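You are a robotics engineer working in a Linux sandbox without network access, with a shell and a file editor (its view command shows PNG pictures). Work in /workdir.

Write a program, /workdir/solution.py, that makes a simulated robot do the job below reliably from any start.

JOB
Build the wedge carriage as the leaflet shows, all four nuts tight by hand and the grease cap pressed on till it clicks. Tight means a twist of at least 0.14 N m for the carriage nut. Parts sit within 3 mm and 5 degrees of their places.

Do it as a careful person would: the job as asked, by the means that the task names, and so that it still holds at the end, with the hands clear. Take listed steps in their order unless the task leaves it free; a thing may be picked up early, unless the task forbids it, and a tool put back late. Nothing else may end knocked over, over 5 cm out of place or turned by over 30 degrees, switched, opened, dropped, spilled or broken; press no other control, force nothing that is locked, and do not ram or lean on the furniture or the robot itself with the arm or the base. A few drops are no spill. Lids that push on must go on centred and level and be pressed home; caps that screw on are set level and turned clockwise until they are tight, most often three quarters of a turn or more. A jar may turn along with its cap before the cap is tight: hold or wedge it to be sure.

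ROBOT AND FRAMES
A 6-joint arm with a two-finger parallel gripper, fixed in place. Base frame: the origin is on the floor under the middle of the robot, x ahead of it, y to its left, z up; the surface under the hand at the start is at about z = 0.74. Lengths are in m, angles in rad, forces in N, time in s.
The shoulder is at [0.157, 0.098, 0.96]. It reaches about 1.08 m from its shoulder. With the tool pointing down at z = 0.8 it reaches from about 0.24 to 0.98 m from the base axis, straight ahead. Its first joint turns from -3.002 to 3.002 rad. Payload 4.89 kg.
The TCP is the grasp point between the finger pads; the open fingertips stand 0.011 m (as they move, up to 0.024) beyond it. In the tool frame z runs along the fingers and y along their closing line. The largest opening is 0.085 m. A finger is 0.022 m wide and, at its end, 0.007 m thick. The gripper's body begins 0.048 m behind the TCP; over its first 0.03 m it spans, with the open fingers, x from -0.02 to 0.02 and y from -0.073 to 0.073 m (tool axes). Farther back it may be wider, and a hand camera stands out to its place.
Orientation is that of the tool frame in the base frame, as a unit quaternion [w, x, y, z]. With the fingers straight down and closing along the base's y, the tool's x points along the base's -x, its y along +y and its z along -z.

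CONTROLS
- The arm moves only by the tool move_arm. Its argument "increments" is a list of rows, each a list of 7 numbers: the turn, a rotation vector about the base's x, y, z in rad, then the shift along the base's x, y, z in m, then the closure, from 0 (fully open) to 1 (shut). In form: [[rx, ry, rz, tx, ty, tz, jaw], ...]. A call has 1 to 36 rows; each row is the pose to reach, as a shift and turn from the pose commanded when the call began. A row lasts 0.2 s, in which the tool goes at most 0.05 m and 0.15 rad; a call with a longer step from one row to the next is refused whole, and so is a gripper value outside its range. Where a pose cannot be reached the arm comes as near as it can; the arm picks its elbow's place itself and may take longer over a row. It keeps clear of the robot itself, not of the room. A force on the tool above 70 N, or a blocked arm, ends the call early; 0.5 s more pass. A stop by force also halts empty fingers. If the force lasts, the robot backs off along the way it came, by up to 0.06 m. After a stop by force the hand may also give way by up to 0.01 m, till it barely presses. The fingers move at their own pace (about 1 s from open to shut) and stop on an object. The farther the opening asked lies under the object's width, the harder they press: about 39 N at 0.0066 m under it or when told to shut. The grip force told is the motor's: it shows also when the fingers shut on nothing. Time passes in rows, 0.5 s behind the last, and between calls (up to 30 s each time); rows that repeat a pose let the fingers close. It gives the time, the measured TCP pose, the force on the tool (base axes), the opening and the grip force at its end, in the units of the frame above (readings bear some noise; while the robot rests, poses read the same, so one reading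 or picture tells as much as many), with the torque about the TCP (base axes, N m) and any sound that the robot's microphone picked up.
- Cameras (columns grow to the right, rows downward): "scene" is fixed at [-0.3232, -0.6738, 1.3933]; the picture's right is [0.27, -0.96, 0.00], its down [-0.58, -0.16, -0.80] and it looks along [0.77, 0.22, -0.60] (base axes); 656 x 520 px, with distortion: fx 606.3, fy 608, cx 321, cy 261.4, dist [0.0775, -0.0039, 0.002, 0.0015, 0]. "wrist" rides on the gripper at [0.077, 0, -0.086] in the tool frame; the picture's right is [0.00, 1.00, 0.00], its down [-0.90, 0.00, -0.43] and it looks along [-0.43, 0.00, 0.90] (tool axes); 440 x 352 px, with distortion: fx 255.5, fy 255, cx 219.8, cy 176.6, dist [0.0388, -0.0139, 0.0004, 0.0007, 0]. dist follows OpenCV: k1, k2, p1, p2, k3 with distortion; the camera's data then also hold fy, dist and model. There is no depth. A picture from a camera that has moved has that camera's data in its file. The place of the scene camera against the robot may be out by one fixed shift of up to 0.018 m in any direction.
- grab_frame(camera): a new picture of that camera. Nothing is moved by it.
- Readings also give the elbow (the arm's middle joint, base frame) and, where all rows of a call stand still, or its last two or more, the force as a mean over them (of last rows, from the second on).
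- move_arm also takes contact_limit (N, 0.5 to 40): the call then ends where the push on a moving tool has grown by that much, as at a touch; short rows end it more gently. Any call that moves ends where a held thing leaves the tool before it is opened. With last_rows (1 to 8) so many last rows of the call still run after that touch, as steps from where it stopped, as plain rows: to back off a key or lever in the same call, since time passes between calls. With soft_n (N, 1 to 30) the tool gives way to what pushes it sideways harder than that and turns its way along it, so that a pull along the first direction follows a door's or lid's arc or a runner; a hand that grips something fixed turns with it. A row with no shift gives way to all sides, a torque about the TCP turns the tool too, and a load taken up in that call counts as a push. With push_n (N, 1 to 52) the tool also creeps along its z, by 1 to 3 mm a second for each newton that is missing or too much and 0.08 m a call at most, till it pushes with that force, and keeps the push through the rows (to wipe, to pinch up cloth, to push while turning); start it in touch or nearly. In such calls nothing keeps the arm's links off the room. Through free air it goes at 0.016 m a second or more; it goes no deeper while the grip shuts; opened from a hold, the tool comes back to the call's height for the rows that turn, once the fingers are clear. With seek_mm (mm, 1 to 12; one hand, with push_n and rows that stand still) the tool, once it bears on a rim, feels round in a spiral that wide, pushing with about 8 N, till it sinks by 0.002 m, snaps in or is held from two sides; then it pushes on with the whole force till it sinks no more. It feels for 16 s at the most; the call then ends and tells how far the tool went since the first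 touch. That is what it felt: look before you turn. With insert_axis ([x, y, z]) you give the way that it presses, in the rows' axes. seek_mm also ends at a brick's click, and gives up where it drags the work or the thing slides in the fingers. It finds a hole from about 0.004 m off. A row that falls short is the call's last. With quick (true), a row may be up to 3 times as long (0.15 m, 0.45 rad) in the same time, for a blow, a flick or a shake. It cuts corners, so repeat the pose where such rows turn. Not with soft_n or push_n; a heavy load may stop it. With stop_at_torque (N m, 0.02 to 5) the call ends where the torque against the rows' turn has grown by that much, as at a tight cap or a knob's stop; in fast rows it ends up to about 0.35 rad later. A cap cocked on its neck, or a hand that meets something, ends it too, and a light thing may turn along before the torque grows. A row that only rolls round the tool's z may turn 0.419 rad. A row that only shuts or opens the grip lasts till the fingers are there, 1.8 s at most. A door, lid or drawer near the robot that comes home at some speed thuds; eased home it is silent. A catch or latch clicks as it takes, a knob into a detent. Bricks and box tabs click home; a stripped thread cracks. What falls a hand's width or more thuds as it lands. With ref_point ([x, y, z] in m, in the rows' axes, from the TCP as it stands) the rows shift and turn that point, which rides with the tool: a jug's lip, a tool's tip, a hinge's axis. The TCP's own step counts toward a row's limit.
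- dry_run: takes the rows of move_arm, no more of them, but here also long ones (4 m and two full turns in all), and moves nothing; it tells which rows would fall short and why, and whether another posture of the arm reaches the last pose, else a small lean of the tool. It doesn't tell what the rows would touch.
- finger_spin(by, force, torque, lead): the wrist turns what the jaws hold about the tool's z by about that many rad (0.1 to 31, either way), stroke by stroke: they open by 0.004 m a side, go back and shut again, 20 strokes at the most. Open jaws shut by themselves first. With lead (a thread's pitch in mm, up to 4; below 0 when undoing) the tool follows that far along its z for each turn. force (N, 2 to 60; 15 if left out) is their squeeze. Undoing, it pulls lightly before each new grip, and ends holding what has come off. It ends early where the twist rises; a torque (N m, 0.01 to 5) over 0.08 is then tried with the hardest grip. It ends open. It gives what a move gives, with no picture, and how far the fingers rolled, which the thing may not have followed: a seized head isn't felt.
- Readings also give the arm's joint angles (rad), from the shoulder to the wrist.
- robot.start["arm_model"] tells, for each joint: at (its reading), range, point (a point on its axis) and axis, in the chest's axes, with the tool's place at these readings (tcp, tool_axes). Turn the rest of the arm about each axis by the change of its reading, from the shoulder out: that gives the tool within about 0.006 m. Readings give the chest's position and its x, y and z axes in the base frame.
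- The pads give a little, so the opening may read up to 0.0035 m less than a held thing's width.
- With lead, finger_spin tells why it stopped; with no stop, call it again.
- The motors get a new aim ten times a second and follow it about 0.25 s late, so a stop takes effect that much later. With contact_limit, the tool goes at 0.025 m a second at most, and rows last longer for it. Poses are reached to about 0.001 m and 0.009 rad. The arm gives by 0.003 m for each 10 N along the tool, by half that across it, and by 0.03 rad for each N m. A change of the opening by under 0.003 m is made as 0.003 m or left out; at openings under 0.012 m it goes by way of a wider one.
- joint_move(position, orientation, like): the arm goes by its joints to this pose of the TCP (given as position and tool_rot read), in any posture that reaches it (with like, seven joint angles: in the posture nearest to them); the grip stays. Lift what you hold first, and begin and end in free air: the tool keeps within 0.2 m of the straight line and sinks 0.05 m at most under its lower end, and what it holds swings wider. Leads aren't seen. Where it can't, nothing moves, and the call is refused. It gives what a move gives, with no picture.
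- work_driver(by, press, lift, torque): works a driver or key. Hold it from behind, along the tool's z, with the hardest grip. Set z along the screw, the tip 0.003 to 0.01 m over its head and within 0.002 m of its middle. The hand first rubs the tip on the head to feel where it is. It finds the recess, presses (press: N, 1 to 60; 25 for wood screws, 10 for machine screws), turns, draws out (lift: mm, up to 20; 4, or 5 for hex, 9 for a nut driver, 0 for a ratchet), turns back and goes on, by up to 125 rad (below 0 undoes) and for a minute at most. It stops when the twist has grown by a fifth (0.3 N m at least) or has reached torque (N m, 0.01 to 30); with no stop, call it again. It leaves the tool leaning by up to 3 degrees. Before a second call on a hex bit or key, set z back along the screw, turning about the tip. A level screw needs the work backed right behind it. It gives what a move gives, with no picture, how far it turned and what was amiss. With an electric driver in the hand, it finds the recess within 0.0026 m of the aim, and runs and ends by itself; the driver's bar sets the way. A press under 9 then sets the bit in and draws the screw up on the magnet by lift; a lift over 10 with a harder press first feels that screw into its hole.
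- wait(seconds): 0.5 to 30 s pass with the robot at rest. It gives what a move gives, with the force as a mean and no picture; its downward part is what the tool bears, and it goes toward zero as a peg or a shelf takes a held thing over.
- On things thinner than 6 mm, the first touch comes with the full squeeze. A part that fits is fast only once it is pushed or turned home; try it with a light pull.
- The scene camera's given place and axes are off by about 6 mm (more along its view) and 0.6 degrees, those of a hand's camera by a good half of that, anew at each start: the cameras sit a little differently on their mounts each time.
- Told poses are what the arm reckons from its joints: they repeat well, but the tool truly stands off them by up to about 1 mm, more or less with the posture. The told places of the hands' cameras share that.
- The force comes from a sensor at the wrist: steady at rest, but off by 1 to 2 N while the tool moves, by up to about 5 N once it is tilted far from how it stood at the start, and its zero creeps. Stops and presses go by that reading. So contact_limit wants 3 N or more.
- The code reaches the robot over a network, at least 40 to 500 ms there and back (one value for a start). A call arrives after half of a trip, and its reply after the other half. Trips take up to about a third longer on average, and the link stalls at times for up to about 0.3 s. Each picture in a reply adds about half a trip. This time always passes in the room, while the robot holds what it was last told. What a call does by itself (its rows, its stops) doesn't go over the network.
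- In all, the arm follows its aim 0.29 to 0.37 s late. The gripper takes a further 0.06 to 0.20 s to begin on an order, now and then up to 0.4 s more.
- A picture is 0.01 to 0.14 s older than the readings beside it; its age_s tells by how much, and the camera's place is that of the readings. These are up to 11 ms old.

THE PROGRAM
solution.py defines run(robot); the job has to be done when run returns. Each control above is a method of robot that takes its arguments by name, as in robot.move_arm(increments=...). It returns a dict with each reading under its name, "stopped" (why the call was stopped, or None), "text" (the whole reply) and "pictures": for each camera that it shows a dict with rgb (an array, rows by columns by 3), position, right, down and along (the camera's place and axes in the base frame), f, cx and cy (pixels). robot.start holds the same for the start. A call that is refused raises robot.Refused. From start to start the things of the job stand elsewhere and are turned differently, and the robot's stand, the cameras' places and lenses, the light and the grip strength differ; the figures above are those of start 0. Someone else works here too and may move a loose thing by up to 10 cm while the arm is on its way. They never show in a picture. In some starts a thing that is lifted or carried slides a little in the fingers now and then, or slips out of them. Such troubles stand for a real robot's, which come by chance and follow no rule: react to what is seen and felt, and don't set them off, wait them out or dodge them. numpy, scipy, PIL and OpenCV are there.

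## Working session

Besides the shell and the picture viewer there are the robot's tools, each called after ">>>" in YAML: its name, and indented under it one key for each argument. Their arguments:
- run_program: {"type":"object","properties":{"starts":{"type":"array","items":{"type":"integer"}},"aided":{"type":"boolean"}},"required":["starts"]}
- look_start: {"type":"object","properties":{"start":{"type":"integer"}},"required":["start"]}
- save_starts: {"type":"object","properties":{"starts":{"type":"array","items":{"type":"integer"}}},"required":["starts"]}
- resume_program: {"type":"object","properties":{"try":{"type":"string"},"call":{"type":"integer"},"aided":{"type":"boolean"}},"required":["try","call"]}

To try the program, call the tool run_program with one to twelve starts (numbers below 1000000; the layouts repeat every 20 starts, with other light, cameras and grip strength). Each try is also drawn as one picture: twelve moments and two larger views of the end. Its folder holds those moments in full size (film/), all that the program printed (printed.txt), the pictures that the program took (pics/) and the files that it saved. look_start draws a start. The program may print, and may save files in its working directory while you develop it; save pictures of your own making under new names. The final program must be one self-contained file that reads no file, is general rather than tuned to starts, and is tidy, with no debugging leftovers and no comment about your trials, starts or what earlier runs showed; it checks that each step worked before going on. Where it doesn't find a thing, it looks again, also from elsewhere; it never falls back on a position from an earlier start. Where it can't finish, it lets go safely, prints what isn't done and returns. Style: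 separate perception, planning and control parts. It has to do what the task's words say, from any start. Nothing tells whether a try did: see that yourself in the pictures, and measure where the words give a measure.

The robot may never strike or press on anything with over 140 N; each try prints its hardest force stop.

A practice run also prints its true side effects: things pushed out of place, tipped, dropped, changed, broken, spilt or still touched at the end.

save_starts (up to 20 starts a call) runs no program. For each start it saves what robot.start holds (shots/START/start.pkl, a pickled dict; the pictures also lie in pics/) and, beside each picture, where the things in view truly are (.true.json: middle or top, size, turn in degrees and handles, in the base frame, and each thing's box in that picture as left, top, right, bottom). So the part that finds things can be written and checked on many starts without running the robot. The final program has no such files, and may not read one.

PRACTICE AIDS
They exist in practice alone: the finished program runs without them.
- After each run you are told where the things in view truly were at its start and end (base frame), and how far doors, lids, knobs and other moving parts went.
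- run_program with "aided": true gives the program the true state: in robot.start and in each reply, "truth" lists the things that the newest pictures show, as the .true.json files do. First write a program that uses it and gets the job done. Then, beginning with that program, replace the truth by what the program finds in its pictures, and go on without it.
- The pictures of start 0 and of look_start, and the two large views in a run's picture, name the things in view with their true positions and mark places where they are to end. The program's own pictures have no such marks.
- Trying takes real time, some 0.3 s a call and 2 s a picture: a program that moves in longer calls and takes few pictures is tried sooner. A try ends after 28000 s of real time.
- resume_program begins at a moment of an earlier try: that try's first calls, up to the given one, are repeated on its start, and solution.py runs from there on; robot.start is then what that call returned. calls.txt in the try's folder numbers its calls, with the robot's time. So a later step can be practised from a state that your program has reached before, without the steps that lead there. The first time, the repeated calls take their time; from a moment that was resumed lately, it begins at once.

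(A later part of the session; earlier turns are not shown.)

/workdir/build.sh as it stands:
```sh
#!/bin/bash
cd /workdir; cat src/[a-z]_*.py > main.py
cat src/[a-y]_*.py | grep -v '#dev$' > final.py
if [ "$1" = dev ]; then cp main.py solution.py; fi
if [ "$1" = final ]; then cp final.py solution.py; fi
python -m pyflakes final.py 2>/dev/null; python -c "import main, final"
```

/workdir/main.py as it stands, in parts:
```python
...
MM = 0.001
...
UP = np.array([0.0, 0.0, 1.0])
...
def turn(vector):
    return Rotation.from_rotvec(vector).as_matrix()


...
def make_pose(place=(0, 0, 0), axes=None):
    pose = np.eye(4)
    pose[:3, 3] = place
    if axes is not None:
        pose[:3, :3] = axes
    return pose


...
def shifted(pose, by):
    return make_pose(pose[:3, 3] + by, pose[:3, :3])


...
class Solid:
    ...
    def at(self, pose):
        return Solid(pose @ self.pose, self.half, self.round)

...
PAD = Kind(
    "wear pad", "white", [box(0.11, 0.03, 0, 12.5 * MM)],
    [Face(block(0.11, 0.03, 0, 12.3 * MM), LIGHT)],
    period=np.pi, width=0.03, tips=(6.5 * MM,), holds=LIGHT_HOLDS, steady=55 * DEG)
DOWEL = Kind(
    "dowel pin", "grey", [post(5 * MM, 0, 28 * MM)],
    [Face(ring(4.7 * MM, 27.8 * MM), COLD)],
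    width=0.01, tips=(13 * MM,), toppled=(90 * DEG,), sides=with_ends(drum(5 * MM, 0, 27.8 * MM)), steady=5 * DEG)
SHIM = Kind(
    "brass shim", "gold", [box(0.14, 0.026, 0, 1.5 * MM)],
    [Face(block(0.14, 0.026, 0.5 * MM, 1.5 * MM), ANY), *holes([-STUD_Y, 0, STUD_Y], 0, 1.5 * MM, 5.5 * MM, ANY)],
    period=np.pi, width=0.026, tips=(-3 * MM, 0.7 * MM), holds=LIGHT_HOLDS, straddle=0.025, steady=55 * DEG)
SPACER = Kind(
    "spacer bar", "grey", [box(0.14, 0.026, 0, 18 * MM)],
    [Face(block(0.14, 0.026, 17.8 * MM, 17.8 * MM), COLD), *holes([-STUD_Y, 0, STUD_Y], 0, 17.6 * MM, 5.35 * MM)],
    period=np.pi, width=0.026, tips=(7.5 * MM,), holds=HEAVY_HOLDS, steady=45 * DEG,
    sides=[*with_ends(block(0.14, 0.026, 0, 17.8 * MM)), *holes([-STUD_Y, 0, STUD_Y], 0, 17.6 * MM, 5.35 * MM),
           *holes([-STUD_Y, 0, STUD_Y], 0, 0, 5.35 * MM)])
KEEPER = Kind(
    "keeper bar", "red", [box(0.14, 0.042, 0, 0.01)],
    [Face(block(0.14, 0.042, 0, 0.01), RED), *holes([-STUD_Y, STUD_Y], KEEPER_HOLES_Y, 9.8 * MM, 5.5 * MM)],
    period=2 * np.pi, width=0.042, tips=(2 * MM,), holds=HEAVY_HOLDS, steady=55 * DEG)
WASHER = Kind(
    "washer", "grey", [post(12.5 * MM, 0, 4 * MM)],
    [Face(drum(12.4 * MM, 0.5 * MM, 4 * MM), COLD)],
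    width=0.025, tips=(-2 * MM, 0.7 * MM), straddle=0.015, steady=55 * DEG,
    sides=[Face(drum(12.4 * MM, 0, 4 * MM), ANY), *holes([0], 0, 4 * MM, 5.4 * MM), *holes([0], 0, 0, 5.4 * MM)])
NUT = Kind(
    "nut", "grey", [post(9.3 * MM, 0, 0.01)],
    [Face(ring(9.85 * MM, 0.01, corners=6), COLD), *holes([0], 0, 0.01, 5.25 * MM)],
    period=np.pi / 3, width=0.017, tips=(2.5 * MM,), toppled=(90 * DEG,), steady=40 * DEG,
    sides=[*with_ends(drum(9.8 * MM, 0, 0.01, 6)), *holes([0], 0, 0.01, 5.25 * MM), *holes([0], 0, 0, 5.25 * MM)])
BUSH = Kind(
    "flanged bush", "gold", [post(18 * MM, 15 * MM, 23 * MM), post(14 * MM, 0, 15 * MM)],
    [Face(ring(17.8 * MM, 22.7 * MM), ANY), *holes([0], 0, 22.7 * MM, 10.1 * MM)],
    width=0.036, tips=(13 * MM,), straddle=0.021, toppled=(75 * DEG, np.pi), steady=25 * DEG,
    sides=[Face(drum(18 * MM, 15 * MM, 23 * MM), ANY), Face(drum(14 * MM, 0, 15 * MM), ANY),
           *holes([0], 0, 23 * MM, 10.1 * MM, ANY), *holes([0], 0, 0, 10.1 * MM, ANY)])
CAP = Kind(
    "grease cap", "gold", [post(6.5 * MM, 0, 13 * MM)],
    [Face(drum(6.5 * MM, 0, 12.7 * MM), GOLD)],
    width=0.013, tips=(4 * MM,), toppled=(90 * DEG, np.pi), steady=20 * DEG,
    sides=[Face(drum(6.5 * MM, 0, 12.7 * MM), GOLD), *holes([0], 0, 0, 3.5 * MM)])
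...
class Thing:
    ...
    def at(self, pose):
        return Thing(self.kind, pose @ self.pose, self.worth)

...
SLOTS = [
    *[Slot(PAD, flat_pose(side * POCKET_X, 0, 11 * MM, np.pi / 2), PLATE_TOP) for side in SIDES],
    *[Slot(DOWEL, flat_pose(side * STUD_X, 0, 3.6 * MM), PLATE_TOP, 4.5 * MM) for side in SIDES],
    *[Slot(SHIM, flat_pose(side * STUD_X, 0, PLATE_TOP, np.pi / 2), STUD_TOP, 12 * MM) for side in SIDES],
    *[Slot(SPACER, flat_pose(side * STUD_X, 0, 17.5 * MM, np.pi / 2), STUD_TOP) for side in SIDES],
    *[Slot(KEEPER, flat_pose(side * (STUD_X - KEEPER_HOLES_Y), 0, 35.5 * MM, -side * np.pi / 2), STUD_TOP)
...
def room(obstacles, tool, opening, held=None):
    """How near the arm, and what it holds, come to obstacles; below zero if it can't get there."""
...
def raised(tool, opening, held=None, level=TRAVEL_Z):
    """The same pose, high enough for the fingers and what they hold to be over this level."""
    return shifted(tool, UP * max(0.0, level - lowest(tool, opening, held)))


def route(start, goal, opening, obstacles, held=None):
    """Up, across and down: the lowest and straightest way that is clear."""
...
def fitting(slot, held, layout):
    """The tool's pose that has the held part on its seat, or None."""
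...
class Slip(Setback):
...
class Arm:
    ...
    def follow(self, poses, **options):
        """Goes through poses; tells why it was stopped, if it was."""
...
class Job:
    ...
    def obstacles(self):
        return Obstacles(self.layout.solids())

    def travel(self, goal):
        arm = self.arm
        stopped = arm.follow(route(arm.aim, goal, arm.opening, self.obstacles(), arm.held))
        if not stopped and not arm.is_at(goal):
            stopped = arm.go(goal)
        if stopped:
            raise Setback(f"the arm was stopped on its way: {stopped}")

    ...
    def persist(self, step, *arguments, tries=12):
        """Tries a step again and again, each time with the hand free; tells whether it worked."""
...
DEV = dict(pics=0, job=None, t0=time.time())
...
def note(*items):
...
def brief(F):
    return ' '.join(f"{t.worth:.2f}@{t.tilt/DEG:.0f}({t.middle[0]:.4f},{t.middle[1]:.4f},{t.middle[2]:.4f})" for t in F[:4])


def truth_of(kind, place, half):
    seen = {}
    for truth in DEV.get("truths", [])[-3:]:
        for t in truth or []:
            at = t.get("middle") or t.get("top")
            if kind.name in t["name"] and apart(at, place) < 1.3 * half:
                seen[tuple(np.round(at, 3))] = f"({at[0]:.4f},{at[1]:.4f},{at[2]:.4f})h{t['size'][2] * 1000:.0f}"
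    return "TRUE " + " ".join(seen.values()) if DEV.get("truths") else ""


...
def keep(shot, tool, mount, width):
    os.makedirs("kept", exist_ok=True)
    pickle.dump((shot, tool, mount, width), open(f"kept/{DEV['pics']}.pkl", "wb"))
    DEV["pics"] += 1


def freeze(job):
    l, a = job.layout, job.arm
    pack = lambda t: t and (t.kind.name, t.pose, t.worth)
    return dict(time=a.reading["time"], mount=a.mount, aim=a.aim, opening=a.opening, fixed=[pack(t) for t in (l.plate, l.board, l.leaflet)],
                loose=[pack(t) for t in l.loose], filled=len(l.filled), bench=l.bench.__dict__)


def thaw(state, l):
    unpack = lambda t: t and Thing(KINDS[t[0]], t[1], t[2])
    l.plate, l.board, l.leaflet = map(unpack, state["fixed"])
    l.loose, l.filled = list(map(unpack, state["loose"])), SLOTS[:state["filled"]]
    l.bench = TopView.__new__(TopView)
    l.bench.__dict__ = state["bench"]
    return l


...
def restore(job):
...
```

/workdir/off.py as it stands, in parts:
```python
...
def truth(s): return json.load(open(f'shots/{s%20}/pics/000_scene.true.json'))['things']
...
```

```bash
cd /workdir && python - <<'EOF'
z = open('src/z_dev.py').read()
z = z.replace('''            at = t.get("middle") or t.get("top")
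''', '''            at = t["centre"]
''').replace('''h{t['size'][2] * 1000:.0f}"''', '''@{t['tilt']}"''').replace("for t in truth or []:", "for t in (truth.get('things', []) if isinstance(truth, dict) else truth or []):")
open('src/z_dev.py','w').write(z)
EOF
cat > x3.py <<'EOF'


# ---- drop test harness
DROPS = {PAD: 1, DOWEL: 1, SHIM: 1, SPACER: 1, KEEPER: 1, WASHER: 0.6, NUT: 3, BUSH: 2, CAP: 2}
NUTS = 1


class Lost(Exception):
    pass


class DropJob(Job):
    def line_up(self, slot, offset):
        arm = self.arm
        left = self.drops.setdefault(slot, int(DROPS[slot.kind] + self.rng.random()))
        seat = fitting(slot, arm.held, self.layout)
        if left and seat is not None:
            self.drops[slot] -= 1
            goal = raised(shifted(seat, (slot.mouth - slot.seat + 5 * MM) * UP), arm.opening, arm.held)
            poses = route(arm.aim, goal, arm.opening, self.obstacles(), arm.held)
            cut = int(self.rng.integers(1, len(poses)))
            arm.follow(poses[:cut])
            for _ in range(10):
                lean = self.rng.uniform(-1, 1, 3) * (0.9, 0.9, 0) * (self.rng.random() < 0.75)
                tilted = raised(make_pose(arm.aim[:3, 3], turn(lean) @ arm.aim[:3, :3]), arm.opening, arm.held)
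                if np.linalg.norm(lean) < 1 and room(self.obstacles(), tilted, 0.05, arm.held) > 0.008:
                    self.travel(tilted)
                    break
            step = (poses[min(cut, len(poses) - 1)] - poses[cut - 1])[:3, 3] * (1, 1, 0)
            rows = [shifted(arm.aim, k * step * 0.6) for k in (1, 2, 3)]
            if min(room(self.obstacles(), row, 0.05, arm.held) for row in rows) < 0.005:
                rows = [arm.aim]
            part, arm.held = arm.held, None
            arm.opening = min(arm.width + 0.03, 0.085)
            arm.follow(rows)
            note("DROP", slot.kind.name, brief([part.at(arm.pose)]))
            self.scans = 0
            raise Slip(part.at(arm.pose))
        return super().line_up(slot, offset)

    def search(self, slot, place, guess=None):
        self.scans += not guess
        if self.scans > 14:
            raise Lost()
        return super().search(slot, place, guess)

    def build(self):
        self.drops, self.scans = {}, 0
        self.rng = np.random.default_rng(int(self.arm.robot.start["pictures"]["wrist"]["rgb"].sum()) if self.arm.robot.start["time"] < 1 else 1)
        if not self.layout.bench:
            self.persist(self.prepare, tries=3)
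        failed = False
        for n, slot in list(enumerate(SLOTS))[len(self.layout.filled):]:
            if slot.kind is NUT and n >= 14 + NUTS or failed and slot.kind not in (BUSH, CAP):
                continue
            self.scans = 0
            note(f"SLOT {n} {slot.kind.name} real {time.time() - DEV['t0']:.0f} cpu {time.process_time():.0f}")
            state = freeze(self)
            pickle.dump(state, open(f"state{n}.pkl", "wb"))
            try:
                done = self.persist(self.fill, slot, tries=8 + int(DROPS[slot.kind]))
            except Lost:
                done = False
            if not done:
                note("FAILED", n, slot.kind.name)
                failed, self.trail, self.tried = slot.kind not in (DOWEL, NUT) or failed, None, []


def run(robot):
    job = DropJob(robot)
    restore(job)
    job.build()
    job.persist(job.retire, tries=3)
EOF
python - <<'EOF'
z = open('/workdir/src/z_dev.py').read()
z = z.replace("filled=len(l.filled),", "filled=[SLOTS.index(s) for s in l.filled],")
z = z.replace('''SLOTS[:state["filled"]]''', '''(SLOTS[:state["filled"]] if isinstance(state["filled"], int) else [SLOTS[i] for i in state["filled"]])''')
z = z.replace('''    keep_layout''', '')
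z = z.replace('''    pickle.dump((shot, tool, mount, width), open(f"kept/{DEV['pics']}.pkl", "wb"))
''', '''    pickle.dump((shot, tool, mount, width), open(f"kept/{DEV['pics']}.pkl", "wb"))
    job = DEV["job"]
    if job and job.layout.bench:
        state = freeze(job)
        del state["bench"]
        state["truth"] = DEV.get("truths", [None])[-1]
        pickle.dump(state, open(f"kept/{DEV['pics']}.state", "wb"))
''')
open('/workdir/src/z_dev.py','w').write(z)
EOF
./build.sh; cat main.py x3.py > solution.py; python -m pyflakes solution.py; df -h /workdir | tail -1; du -sh runs
```

```text
/dev/vda        252G  4.3G   77G   6% /
2.8G	runs
python3.13: No module named pyflakes
```

>>> run_program:
  starts: [305,306,309,317,319,301]
  aided: true

```text
start 305: the program ran to its end; ended at 3641 s after 1704 calls; force stops 0; side effects: wc nut1 on the floor; wc bush is still touched; picture: runs/021_start305/film.png
truly, at the start (base frame, m): carriage plate middle [0.421, -0.378, 0.769], turned -135.0 degrees; wear pad middle [0.628, -0.301, 0.746], turned -68.0 degrees; dowel pin middle [0.179, -0.406, 0.754], turned 102.0 degrees; brass shim middle [0.277, -0.62, 0.763], turned -45.0 degrees; spacer bar middle [0.34, -0.25, 0.749], turned 125.0 degrees; keeper bar middle [0.572, -0.1, 0.745], turned -123.0 degrees; thick washer middle [0.26, -0.484, 0.764], turned -135.0 degrees; thick washer middle [0.22, -0.524, 0.764], turned -135.0 degrees; wear pad middle [0.773, -0.234, 0.746], turned 18.0 degrees; dowel pin middle [0.471, -0.502, 0.754], turned 147.0 degrees; brass shim middle [0.315, -0.658, 0.763], turned -45.0 degrees; spacer bar middle [0.486, -0.161, 0.749], turned -111.0 degrees; keeper bar middle [0.695, -0.039, 0.745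], turned -135.0 degrees; thick washer middle [0.181, -0.563, 0.764], turned -135.0 degrees; thick washer middle [0.141, -0.603, 0.764], turned -135.0 degrees; flanged bush middle [0.048, -0.575, 0.751], turned 87.0 degrees
truly, at the end (base frame, m): carriage plate middle [0.42, -0.378, 0.769], turned -134.0 degrees; wear pad middle [0.351, -0.411, 0.757], turned -134.0 degrees; spacer bar middle [0.327, -0.437, 0.766], turned -135.0 degrees; keeper bar middle [0.333, -0.431, 0.78], turned -134.0 degrees; thick washer middle [0.292, -0.403, 0.787], turned 88.0 degrees; thick washer middle [0.361, -0.47, 0.787], turned -89.0 degrees; wear pad middle [0.453, -0.309, 0.757], turned -134.0 degrees; spacer bar middle [0.478, -0.283, 0.766], turned -135.0 degrees; keeper bar middle [0.472, -0.289, 0.78], turned 46.0 degrees; thick washer middle [0.443, -0.249, 0.787], turned 98.0 degrees; thick washer middle [0.512, -0.317, 0.787], turned -89.0 degrees; flanged bush middle [0.003, -0.63, 0.827], turned -170.0 degrees; carriage nut middle [0.444, -0.249, 0.795], turned 101.0 degrees; carriage nut middle [0.119, -0.568, 0.759], turned -109.0 degrees; grease cap middle [0.06, -0.681, 0.746], turned -67.0 degrees; carriage parts board middle [0.234, -0.577, 0.755], turned -135.0 degrees
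the wear pad has slipped out of the fingers
the wear pad didn't go in
the wear pad has slipped out of the fingers
the dowel pin has slipped out of the fingers
the dowel pin has slipped out of the fingers
the dowel pin can't be taken where it lies
the dowel pin didn't go in
the dowel pin has slipped out of the fingers
the dowel pin has slipped out of the fingers
the brass shim has slipped out of the fingers
the brass shim has slipped out of the fingers
the brass shim isn't between the fingers as it should be
the spacer bar has slipped out of the fingers
the spacer bar couldn't be put right
the fingers met something behind the spacer bar
the fingers met something behind the spacer bar
the fingers met something behind the spacer bar
the fingers met something behind the spacer bar
the spacer bar has slipped out of the fingers
the keeper bar has slipped out of the fingers
the keeper bar has slipped out of the fingers
the washer has slipped out of the fingers
the washer has slipped out of the fingers
the washer isn't between the fingers as it should be
the nut has slipped out of the fingers
the nut has slipped out of the fingers
the nut has slipped out of the fingers
the flanged bush has slipped out of the fingers
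the fingers met something beside the flanged bush
row 1 steps farther than a row can; nothing moved
row 1 steps farther than a row can; nothing moved
row 1 steps farther than a row can; nothing moved
row 1 steps farther than a row can; nothing moved
row 1 steps farther than a row can; nothing moved
row 1 steps farther than a row can; nothing moved
row 1 steps farther than a row can; nothing moved
row 1 steps farther than a row can; nothing moved
row 1 steps farther than a row can; nothing moved
row 1 steps farther than a row can; nothing moved
row 1 steps farther than a row can; nothing moved
row 1 steps farther than a row can; nothing moved
row 1 steps farther than a row can; nothing moved
row 1 steps farther than a row can; nothing moved
row 1 steps farther than a row can; nothing moved
row 1 steps farther than a row can; nothing moved
row 1 steps farther than a row can; nothing moved
row 1 steps farther than a row can; nothing moved
row 1 steps farther than a row can; nothing moved
row 1 steps farther than a row can; nothing moved
row 1 steps farther than a row can; nothing moved

start 306: the program ran to its end; ended at 3550 s after 1705 calls; force stops 0; side effects: none; picture: runs/021_start306/film.png
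truly, at the start (base frame, m): carriage plate middle [0.466, -0.515, 0.769], turned -124.0 degrees; wear pad middle [0.634, -0.357, 0.746], turned -29.0 degrees; dowel pin middle [0.147, -0.797, 0.754], turned 39.0 degrees; brass shim middle [0.297, -0.738, 0.763], turned -44.0 degrees; spacer bar middle [0.638, -0.171, 0.749], turned -158.0 degrees; keeper bar middle [0.785, -0.131, 0.745], turned -163.0 degrees; thick washer middle [0.279, -0.603, 0.764], turned -134.0 degrees; thick washer middle [0.24, -0.643, 0.764], turned -134.0 degrees; wear pad middle [0.756, -0.458, 0.746], turned -36.0 degrees; dowel pin middle [0.346, -0.423, 0.754], turned 44.0 degrees; brass shim middle [0.336, -0.776, 0.763], turned -44.0 degrees; spacer bar middle [0.451, -0.249, 0.749], turned 146.0 degrees; keeper bar middle [0.561, -0.281, 0.745], turned -47.0 degrees; thick washer middle [0.2, -0.683, 0.764], turned -134.0 degrees; thick washer middle [0.161, -0.723, 0.764], turned -134.0 degrees; flanged bush middle [0.299, -0.388, 0.751], turned -16.0 degrees
truly, at the end (base frame, m): carriage plate middle [0.466, -0.515, 0.769], turned -124.0 degrees; wear pad middle [0.406, -0.561, 0.757], turned 56.0 degrees; dowel pin middle [0.385, -0.591, 0.758], turned -22.0 degrees; spacer bar middle [0.678, -0.398, 0.753], turned -129.0 degrees; keeper bar middle [0.785, -0.131, 0.745], turned -163.0 degrees; thick washer middle [0.279, -0.603, 0.764], turned -134.0 degrees; thick washer middle [0.24, -0.643, 0.764], turned -134.0 degrees; wear pad middle [0.486, -0.441, 0.757], turned -124.0 degrees; brass shim middle [0.385, -0.591, 0.757], turned -124.0 degrees; spacer bar middle [0.506, -0.411, 0.766], turned -124.0 degrees; keeper bar middle [0.561, -0.281, 0.745], turned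 -47.0 degrees; thick washer middle [0.2, -0.683, 0.764], turned -134.0 degrees; thick washer middle [0.161, -0.723, 0.764], turned -134.0 degrees; flanged bush middle [0.529, -0.557, 0.752], turned -158.0 degrees; carriage nut middle [0.132, -0.611, 0.748], turned -122.0 degrees; carriage nut middle [0.01, -0.652, 0.745], turned 76.0 degrees
the wear pad has slipped out of the fingers
the wear pad has slipped out of the fingers
the wear pad isn't between the fingers as it should be
the dowel pin has slipped out of the fingers
the dowel pin has slipped out of the fingers
the brass shim has slipped out of the fingers
the brass shim has slipped out of the fingers
the fingers met something beside the brass shim
the fingers met something beside the brass shim
the fingers met something beside the brass shim
the fingers met something beside the brass shim
the fingers met something beside the brass shim
the spacer bar has slipped out of the fingers
the spacer bar has slipped out of the fingers
the spacer bar couldn't be put right
the flanged bush has slipped out of the fingers
the flanged bush has slipped out of the fingers
the grease cap has slipped out of the fingers
the grease cap has slipped out of the fingers
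the grease cap couldn't be put right

start 309: the program ran to its end; ended at 2242 s after 951 calls; force stops 0; side effects: none; picture: runs/021_start309/film.png
truly, at the start (base frame, m): carriage plate middle [0.55, -0.509, 0.769], turned -132.0 degrees; wear pad middle [0.911, -0.332, 0.746], turned -34.0 degrees; dowel pin middle [0.116, -0.761, 0.754], turned 36.0 degrees; brass shim middle [0.365, -0.759, 0.763], turned -48.0 degrees; spacer bar middle [0.668, -0.36, 0.749], turned -134.0 degrees; keeper bar middle [0.693, -0.251, 0.745], turned -97.0 degrees; thick washer middle [0.356, -0.622, 0.764], turned -138.0 degrees; thick washer middle [0.315, -0.66, 0.764], turned -138.0 degrees; wear pad middle [0.813, -0.505, 0.746], turned -37.0 degrees; dowel pin middle [0.621, -0.678, 0.754], turned 173.0 degrees; brass shim middle [0.401, -0.799, 0.763], turned -48.0 degrees; spacer bar middle [0.481, -0.361, 0.749], turned 136.0 degrees; keeper bar middle [0.813, -0.15, 0.745], turned -92.0 degrees; thick washer middle [0.273, -0.697, 0.764], turned -138.0 degrees; thick washer middle [0.231, -0.734, 0.764], turned -138.0 degrees; flanged bush middle [0.207, -0.842, 0.751], turned 14.0 degrees
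truly, at the end (base frame, m): carriage plate middle [0.55, -0.51, 0.769], turned -133.0 degrees; wear pad middle [0.483, -0.546, 0.757], turned -133.0 degrees; dowel pin middle [0.459, -0.573, 0.758], turned -30.0 degrees; brass shim middle [0.459, -0.573, 0.757], turned 47.0 degrees; spacer bar middle [0.605, -0.413, 0.766], turned -133.0 degrees; keeper bar middle [0.693, -0.251, 0.745], turned -97.0 degrees; thick washer middle [0.356, -0.622, 0.764], turned -138.0 degrees; thick washer middle [0.315, -0.66, 0.764], turned -138.0 degrees; wear pad middle [0.58, -0.439, 0.757], turned -133.0 degrees; dowel pin middle [0.605, -0.413, 0.758], turned -96.0 degrees; brass shim middle [0.604, -0.413, 0.757], turned 48.0 degrees; spacer bar middle [0.524, -0.417, 0.77], turned -152.0 degrees; keeper bar middle [0.813, -0.15, 0.745], turned -92.0 degrees; thick washer middle [0.273, -0.697, 0.764], turned -138.0 degrees; thick washer middle [0.231, -0.734, 0.764], turned -138.0 degrees; flanged bush middle [0.605, -0.561, 0.752], turned 35.0 degrees
the wear pad has slipped out of the fingers
the wear pad has slipped out of the fingers
the dowel pin has slipped out of the fingers
the dowel pin has slipped out of the fingers
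the dowel pin has slipped out of the fingers
the brass shim has slipped out of the fingers
the brass shim has slipped out of the fingers
the spacer bar has slipped out of the fingers
the flanged bush has slipped out of the fingers
the flanged bush has slipped out of the fingers
the grease cap has slipped out of the fingers
the grease cap has slipped out of the fingers

start 317: the program crashed; ended at 268 s after 196 calls; force stops 0; side effects: none; picture: runs/021_start317/film.png
truly, at the start (base frame, m): carriage plate middle [0.416, -0.472, 0.769], turned -131.0 degrees; wear pad middle [0.621, -0.244, 0.746], turned -39.0 degrees; dowel pin middle [0.347, -0.346, 0.754], turned -177.0 degrees; brass shim middle [0.214, -0.66, 0.763], turned -45.0 degrees; spacer bar middle [0.472, -0.241, 0.749], turned -152.0 degrees; keeper bar middle [0.696, -0.349, 0.745], turned 61.0 degrees; thick washer middle [0.197, -0.524, 0.764], turned -135.0 degrees; thick washer middle [0.158, -0.564, 0.764], turned -135.0 degrees; wear pad middle [0.702, -0.099, 0.746], turned 55.0 degrees; dowel pin middle [0.249, -0.757, 0.754], turned 146.0 degrees; brass shim middle [0.252, -0.698, 0.763], turned -45.0 degrees; spacer bar middle [0.522, -0.169, 0.749], turned -137.0 degrees; keeper bar middle [0.562, -0.04, 0.745], turned 144.0 degrees; thick washer middle [0.118, -0.603, 0.764], turned -135.0 degrees; thick washer middle [0.078, -0.643, 0.764], turned -135.0 degrees; flanged bush middle [0.117, -0.687, 0.765], turned 152.0 degrees
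truly, at the end (base frame, m): carriage plate middle [0.416, -0.472, 0.769], turned -131.0 degrees; wear pad middle [0.621, -0.244, 0.746], turned -39.0 degrees; dowel pin middle [0.347, -0.346, 0.754], turned -177.0 degrees; brass shim middle [0.214, -0.66, 0.763], turned -45.0 degrees; spacer bar middle [0.472, -0.241, 0.749], turned -152.0 degrees; keeper bar middle [0.696, -0.349, 0.745], turned 61.0 degrees; thick washer middle [0.197, -0.524, 0.764], turned -135.0 degrees; thick washer middle [0.158, -0.564, 0.764], turned -135.0 degrees; wear pad middle [0.702, -0.099, 0.746], turned 55.0 degrees; dowel pin middle [0.249, -0.757, 0.754], turned 146.0 degrees; brass shim middle [0.252, -0.698, 0.763], turned -45.0 degrees; spacer bar middle [0.522, -0.169, 0.749], turned -137.0 degrees; keeper bar middle [0.562, -0.04, 0.745], turned 144.0 degrees; thick washer middle [0.118, -0.603, 0.764], turned -135.0 degrees; thick washer middle [0.078, -0.643, 0.764], turned -135.0 degrees; flanged bush middle [0.117, -0.687, 0.765], turned 152.0 degrees
the leaflet wasn't found
the leaflet wasn't found
the leaflet wasn't found
Traceback (most recent call last):
  File "solution.py", line 2248, in run
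    job.build()
    ~~~~~~~~~^^
  File "solution.py", line 2234, in build
    state = freeze(self)
  File "solution.py", line 2141, in freeze
    loose=[pack(t) for t in l.loose], filled=[SLOTS.index(s) for s in l.filled], bench=l.bench.__dict__)
                                                                                       ^^^^^^^^^^^^^^^^
AttributeError: 'NoneType' object has no attribute '__dict__'. Did you mean: '__dir__'?

start 319: the program ran to its end; ended at 3849 s after 1715 calls; force stops 0; side effects: none; picture: runs/021_start319/film.png
truly, at the start (base frame, m): carriage plate middle [0.436, -0.426, 0.769], turned 52.0 degrees; wear pad middle [0.684, -0.518, 0.746], turned 144.0 degrees; dowel pin middle [0.434, -0.898, 0.754], turned -102.0 degrees; brass shim middle [0.25, -0.766, 0.763], turned -45.0 degrees; spacer bar middle [0.505, -0.628, 0.749], turned -63.0 degrees; keeper bar middle [0.638, -0.263, 0.745], turned -135.0 degrees; thick washer middle [0.233, -0.63, 0.764], turned -135.0 degrees; thick washer middle [0.193, -0.67, 0.764], turned -135.0 degrees; wear pad middle [0.742, -0.411, 0.746], turned 19.0 degrees; dowel pin middle [0.247, -0.511, 0.754], turned -134.0 degrees; brass shim middle [0.288, -0.804, 0.763], turned -45.0 degrees; spacer bar middle [0.582, -0.312, 0.749], turned 49.0 degrees; keeper bar middle [0.771, -0.213, 0.745], turned 71.0 degrees; thick washer middle [0.153, -0.709, 0.764], turned -135.0 degrees; thick washer middle [0.114, -0.749, 0.764], turned -135.0 degrees; flanged bush middle [0.325, -0.84, 0.751], turned -143.0 degrees
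truly, at the end (base frame, m): carriage plate middle [0.436, -0.426, 0.769], turned 52.0 degrees; wear pad middle [0.5, -0.385, 0.757], turned -128.0 degrees; dowel pin middle [0.523, -0.357, 0.758], turned 84.0 degrees; brass shim middle [0.389, -0.526, 0.757], turned 52.0 degrees; spacer bar middle [0.505, -0.628, 0.749], turned -63.0 degrees; keeper bar middle [0.638, -0.263, 0.745], turned -135.0 degrees; thick washer middle [0.233, -0.63, 0.764], turned -135.0 degrees; thick washer middle [0.193, -0.67, 0.764], turned -135.0 degrees; wear pad middle [0.411, -0.498, 0.757], turned 52.0 degrees; dowel pin middle [0.389, -0.526, 0.758], turned 64.0 degrees; brass shim middle [0.329, -0.814, 0.741], turned -45.0 degrees; spacer bar middle [0.583, -0.312, 0.749], turned 49.0 degrees; keeper bar middle [0.771, -0.213, 0.745], turned 71.0 degrees; thick washer middle [0.153, -0.709, 0.764], turned -135.0 degrees; thick washer middle [0.114, -0.749, 0.764], turned -135.0 degrees; flanged bush middle [0.378, -0.382, 0.762], turned 3.0 degrees
the wear pad has slipped out of the fingers
solution.py:2117: RuntimeWarning: invalid value encountered in arccos
  f"-> lean{np.arccos(-landing[2, 2]) / DEG:.0f} roll{np.arcsin(landing[2, 1]) / DEG:.0f} tilt{held.at(landing).tilt / DEG:.0f} low{(held.at(landing).corners[:, 2].min() - BENCH_Z) * 1000:.1f} at{np.round(landing[:2, 3], 3)}")
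the wear pad has slipped out of the fingers
the dowel pin has slipped out of the fingers
the dowel pin has slipped out of the fingers
the brass shim has slipped out of the fingers
the brass shim can't be taken where it lies
the brass shim can't be taken where it lies
the brass shim couldn't be put right
the brass shim couldn't be put right
the brass shim can't be taken where it lies
the flanged bush has slipped out of the fingers
the flanged bush has slipped out of the fingers
the grease cap has slipped out of the fingers
the fingers met something beside the grease cap
the fingers met something beside the grease cap
the fingers met something beside the grease cap
the fingers met something beside the grease cap
the fingers met something beside the grease cap
the fingers met something beside the grease cap
the fingers met something beside the grease cap
the fingers met something beside the grease cap
the fingers met something beside the grease cap

start 301: the program ran to its end; ended at 4598 s after 1894 calls; force stops 0; side effects: none; picture: runs/021_start301/film.png
truly, at the start (base frame, m): carriage plate middle [0.365, -0.47, 0.769], turned -130.0 degrees; wear pad middle [0.603, -0.35, 0.746], turned -43.0 degrees; dowel pin middle [0.369, -0.805, 0.754], turned 155.0 degrees; brass shim middle [0.258, -0.744, 0.763], turned -40.0 degrees; spacer bar middle [0.471, -0.297, 0.749], turned -147.0 degrees; keeper bar middle [0.756, -0.117, 0.745], turned -172.0 degrees; thick washer middle [0.229, -0.61, 0.764], turned -130.0 degrees; thick washer middle [0.193, -0.653, 0.764], turned -130.0 degrees; wear pad middle [0.626, -0.456, 0.746], turned 75.0 degrees; dowel pin middle [0.054, -0.82, 0.754], turned -93.0 degrees; brass shim middle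 [0.299, -0.779, 0.763], turned -40.0 degrees; spacer bar middle [0.494, -0.211, 0.749], turned 30.0 degrees; keeper bar middle [0.592, -0.163, 0.745], turned 15.0 degrees; thick washer middle [0.157, -0.696, 0.764], turned -130.0 degrees; thick washer middle [0.121, -0.738, 0.764], turned -130.0 degrees; flanged bush middle [0.095, -0.6, 0.751], turned -4.0 degrees
truly, at the end (base frame, m): carriage plate middle [0.365, -0.47, 0.769], turned -130.0 degrees; wear pad middle [0.392, -0.399, 0.757], turned 50.0 degrees; brass shim middle [0.276, -0.537, 0.757], turned 50.0 degrees; spacer bar middle [0.58, -0.479, 0.753], turned 44.0 degrees; keeper bar middle [0.756, -0.117, 0.745], turned -172.0 degrees; thick washer middle [0.229, -0.61, 0.764], turned -130.0 degrees; thick washer middle [0.193, -0.653, 0.764], turned -130.0 degrees; wear pad middle [0.299, -0.509, 0.757], turned -130.0 degrees; dowel pin middle [0.276, -0.536, 0.758], turned 107.0 degrees; spacer bar middle [0.416, -0.372, 0.766], turned 50.0 degrees; keeper bar middle [0.592, -0.163, 0.745], turned 15.0 degrees; thick washer middle [0.157, -0.696, 0.764], turned -130.0 degrees; thick washer middle [0.121, -0.738, 0.764], turned -130.0 degrees; flanged bush middle [0.422, -0.519, 0.752], turned 82.0 degrees; carriage nut middle [0.183, -0.555, 0.759], turned 20.0 degrees; carriage nut middle [0.149, -0.615, 0.759], turned -130.0 degrees
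the wear pad has slipped out of the fingers
the wear pad has slipped out of the fingers
the dowel pin has slipped out of the fingers
the dowel pin has slipped out of the fingers
the brass shim has slipped out of the fingers
the brass shim has slipped out of the fingers
the spacer bar has slipped out of the fingers
the spacer bar couldn't be put right
the spacer bar couldn't be put right
the spacer bar couldn't be put right
the flanged bush has slipped out of the fingers
the flanged bush has slipped out of the fingers
the grease cap has slipped out of the fingers
the grease cap has slipped out of the fingers
the grease cap isn't between the fingers as it should be
the grease cap didn't go in
the grease cap can't be taken where it lies
the grease cap didn't go in
the grease cap didn't go in
the grease cap can't be taken where it lies
the grease cap didn't go in
the grease cap didn't go in
```

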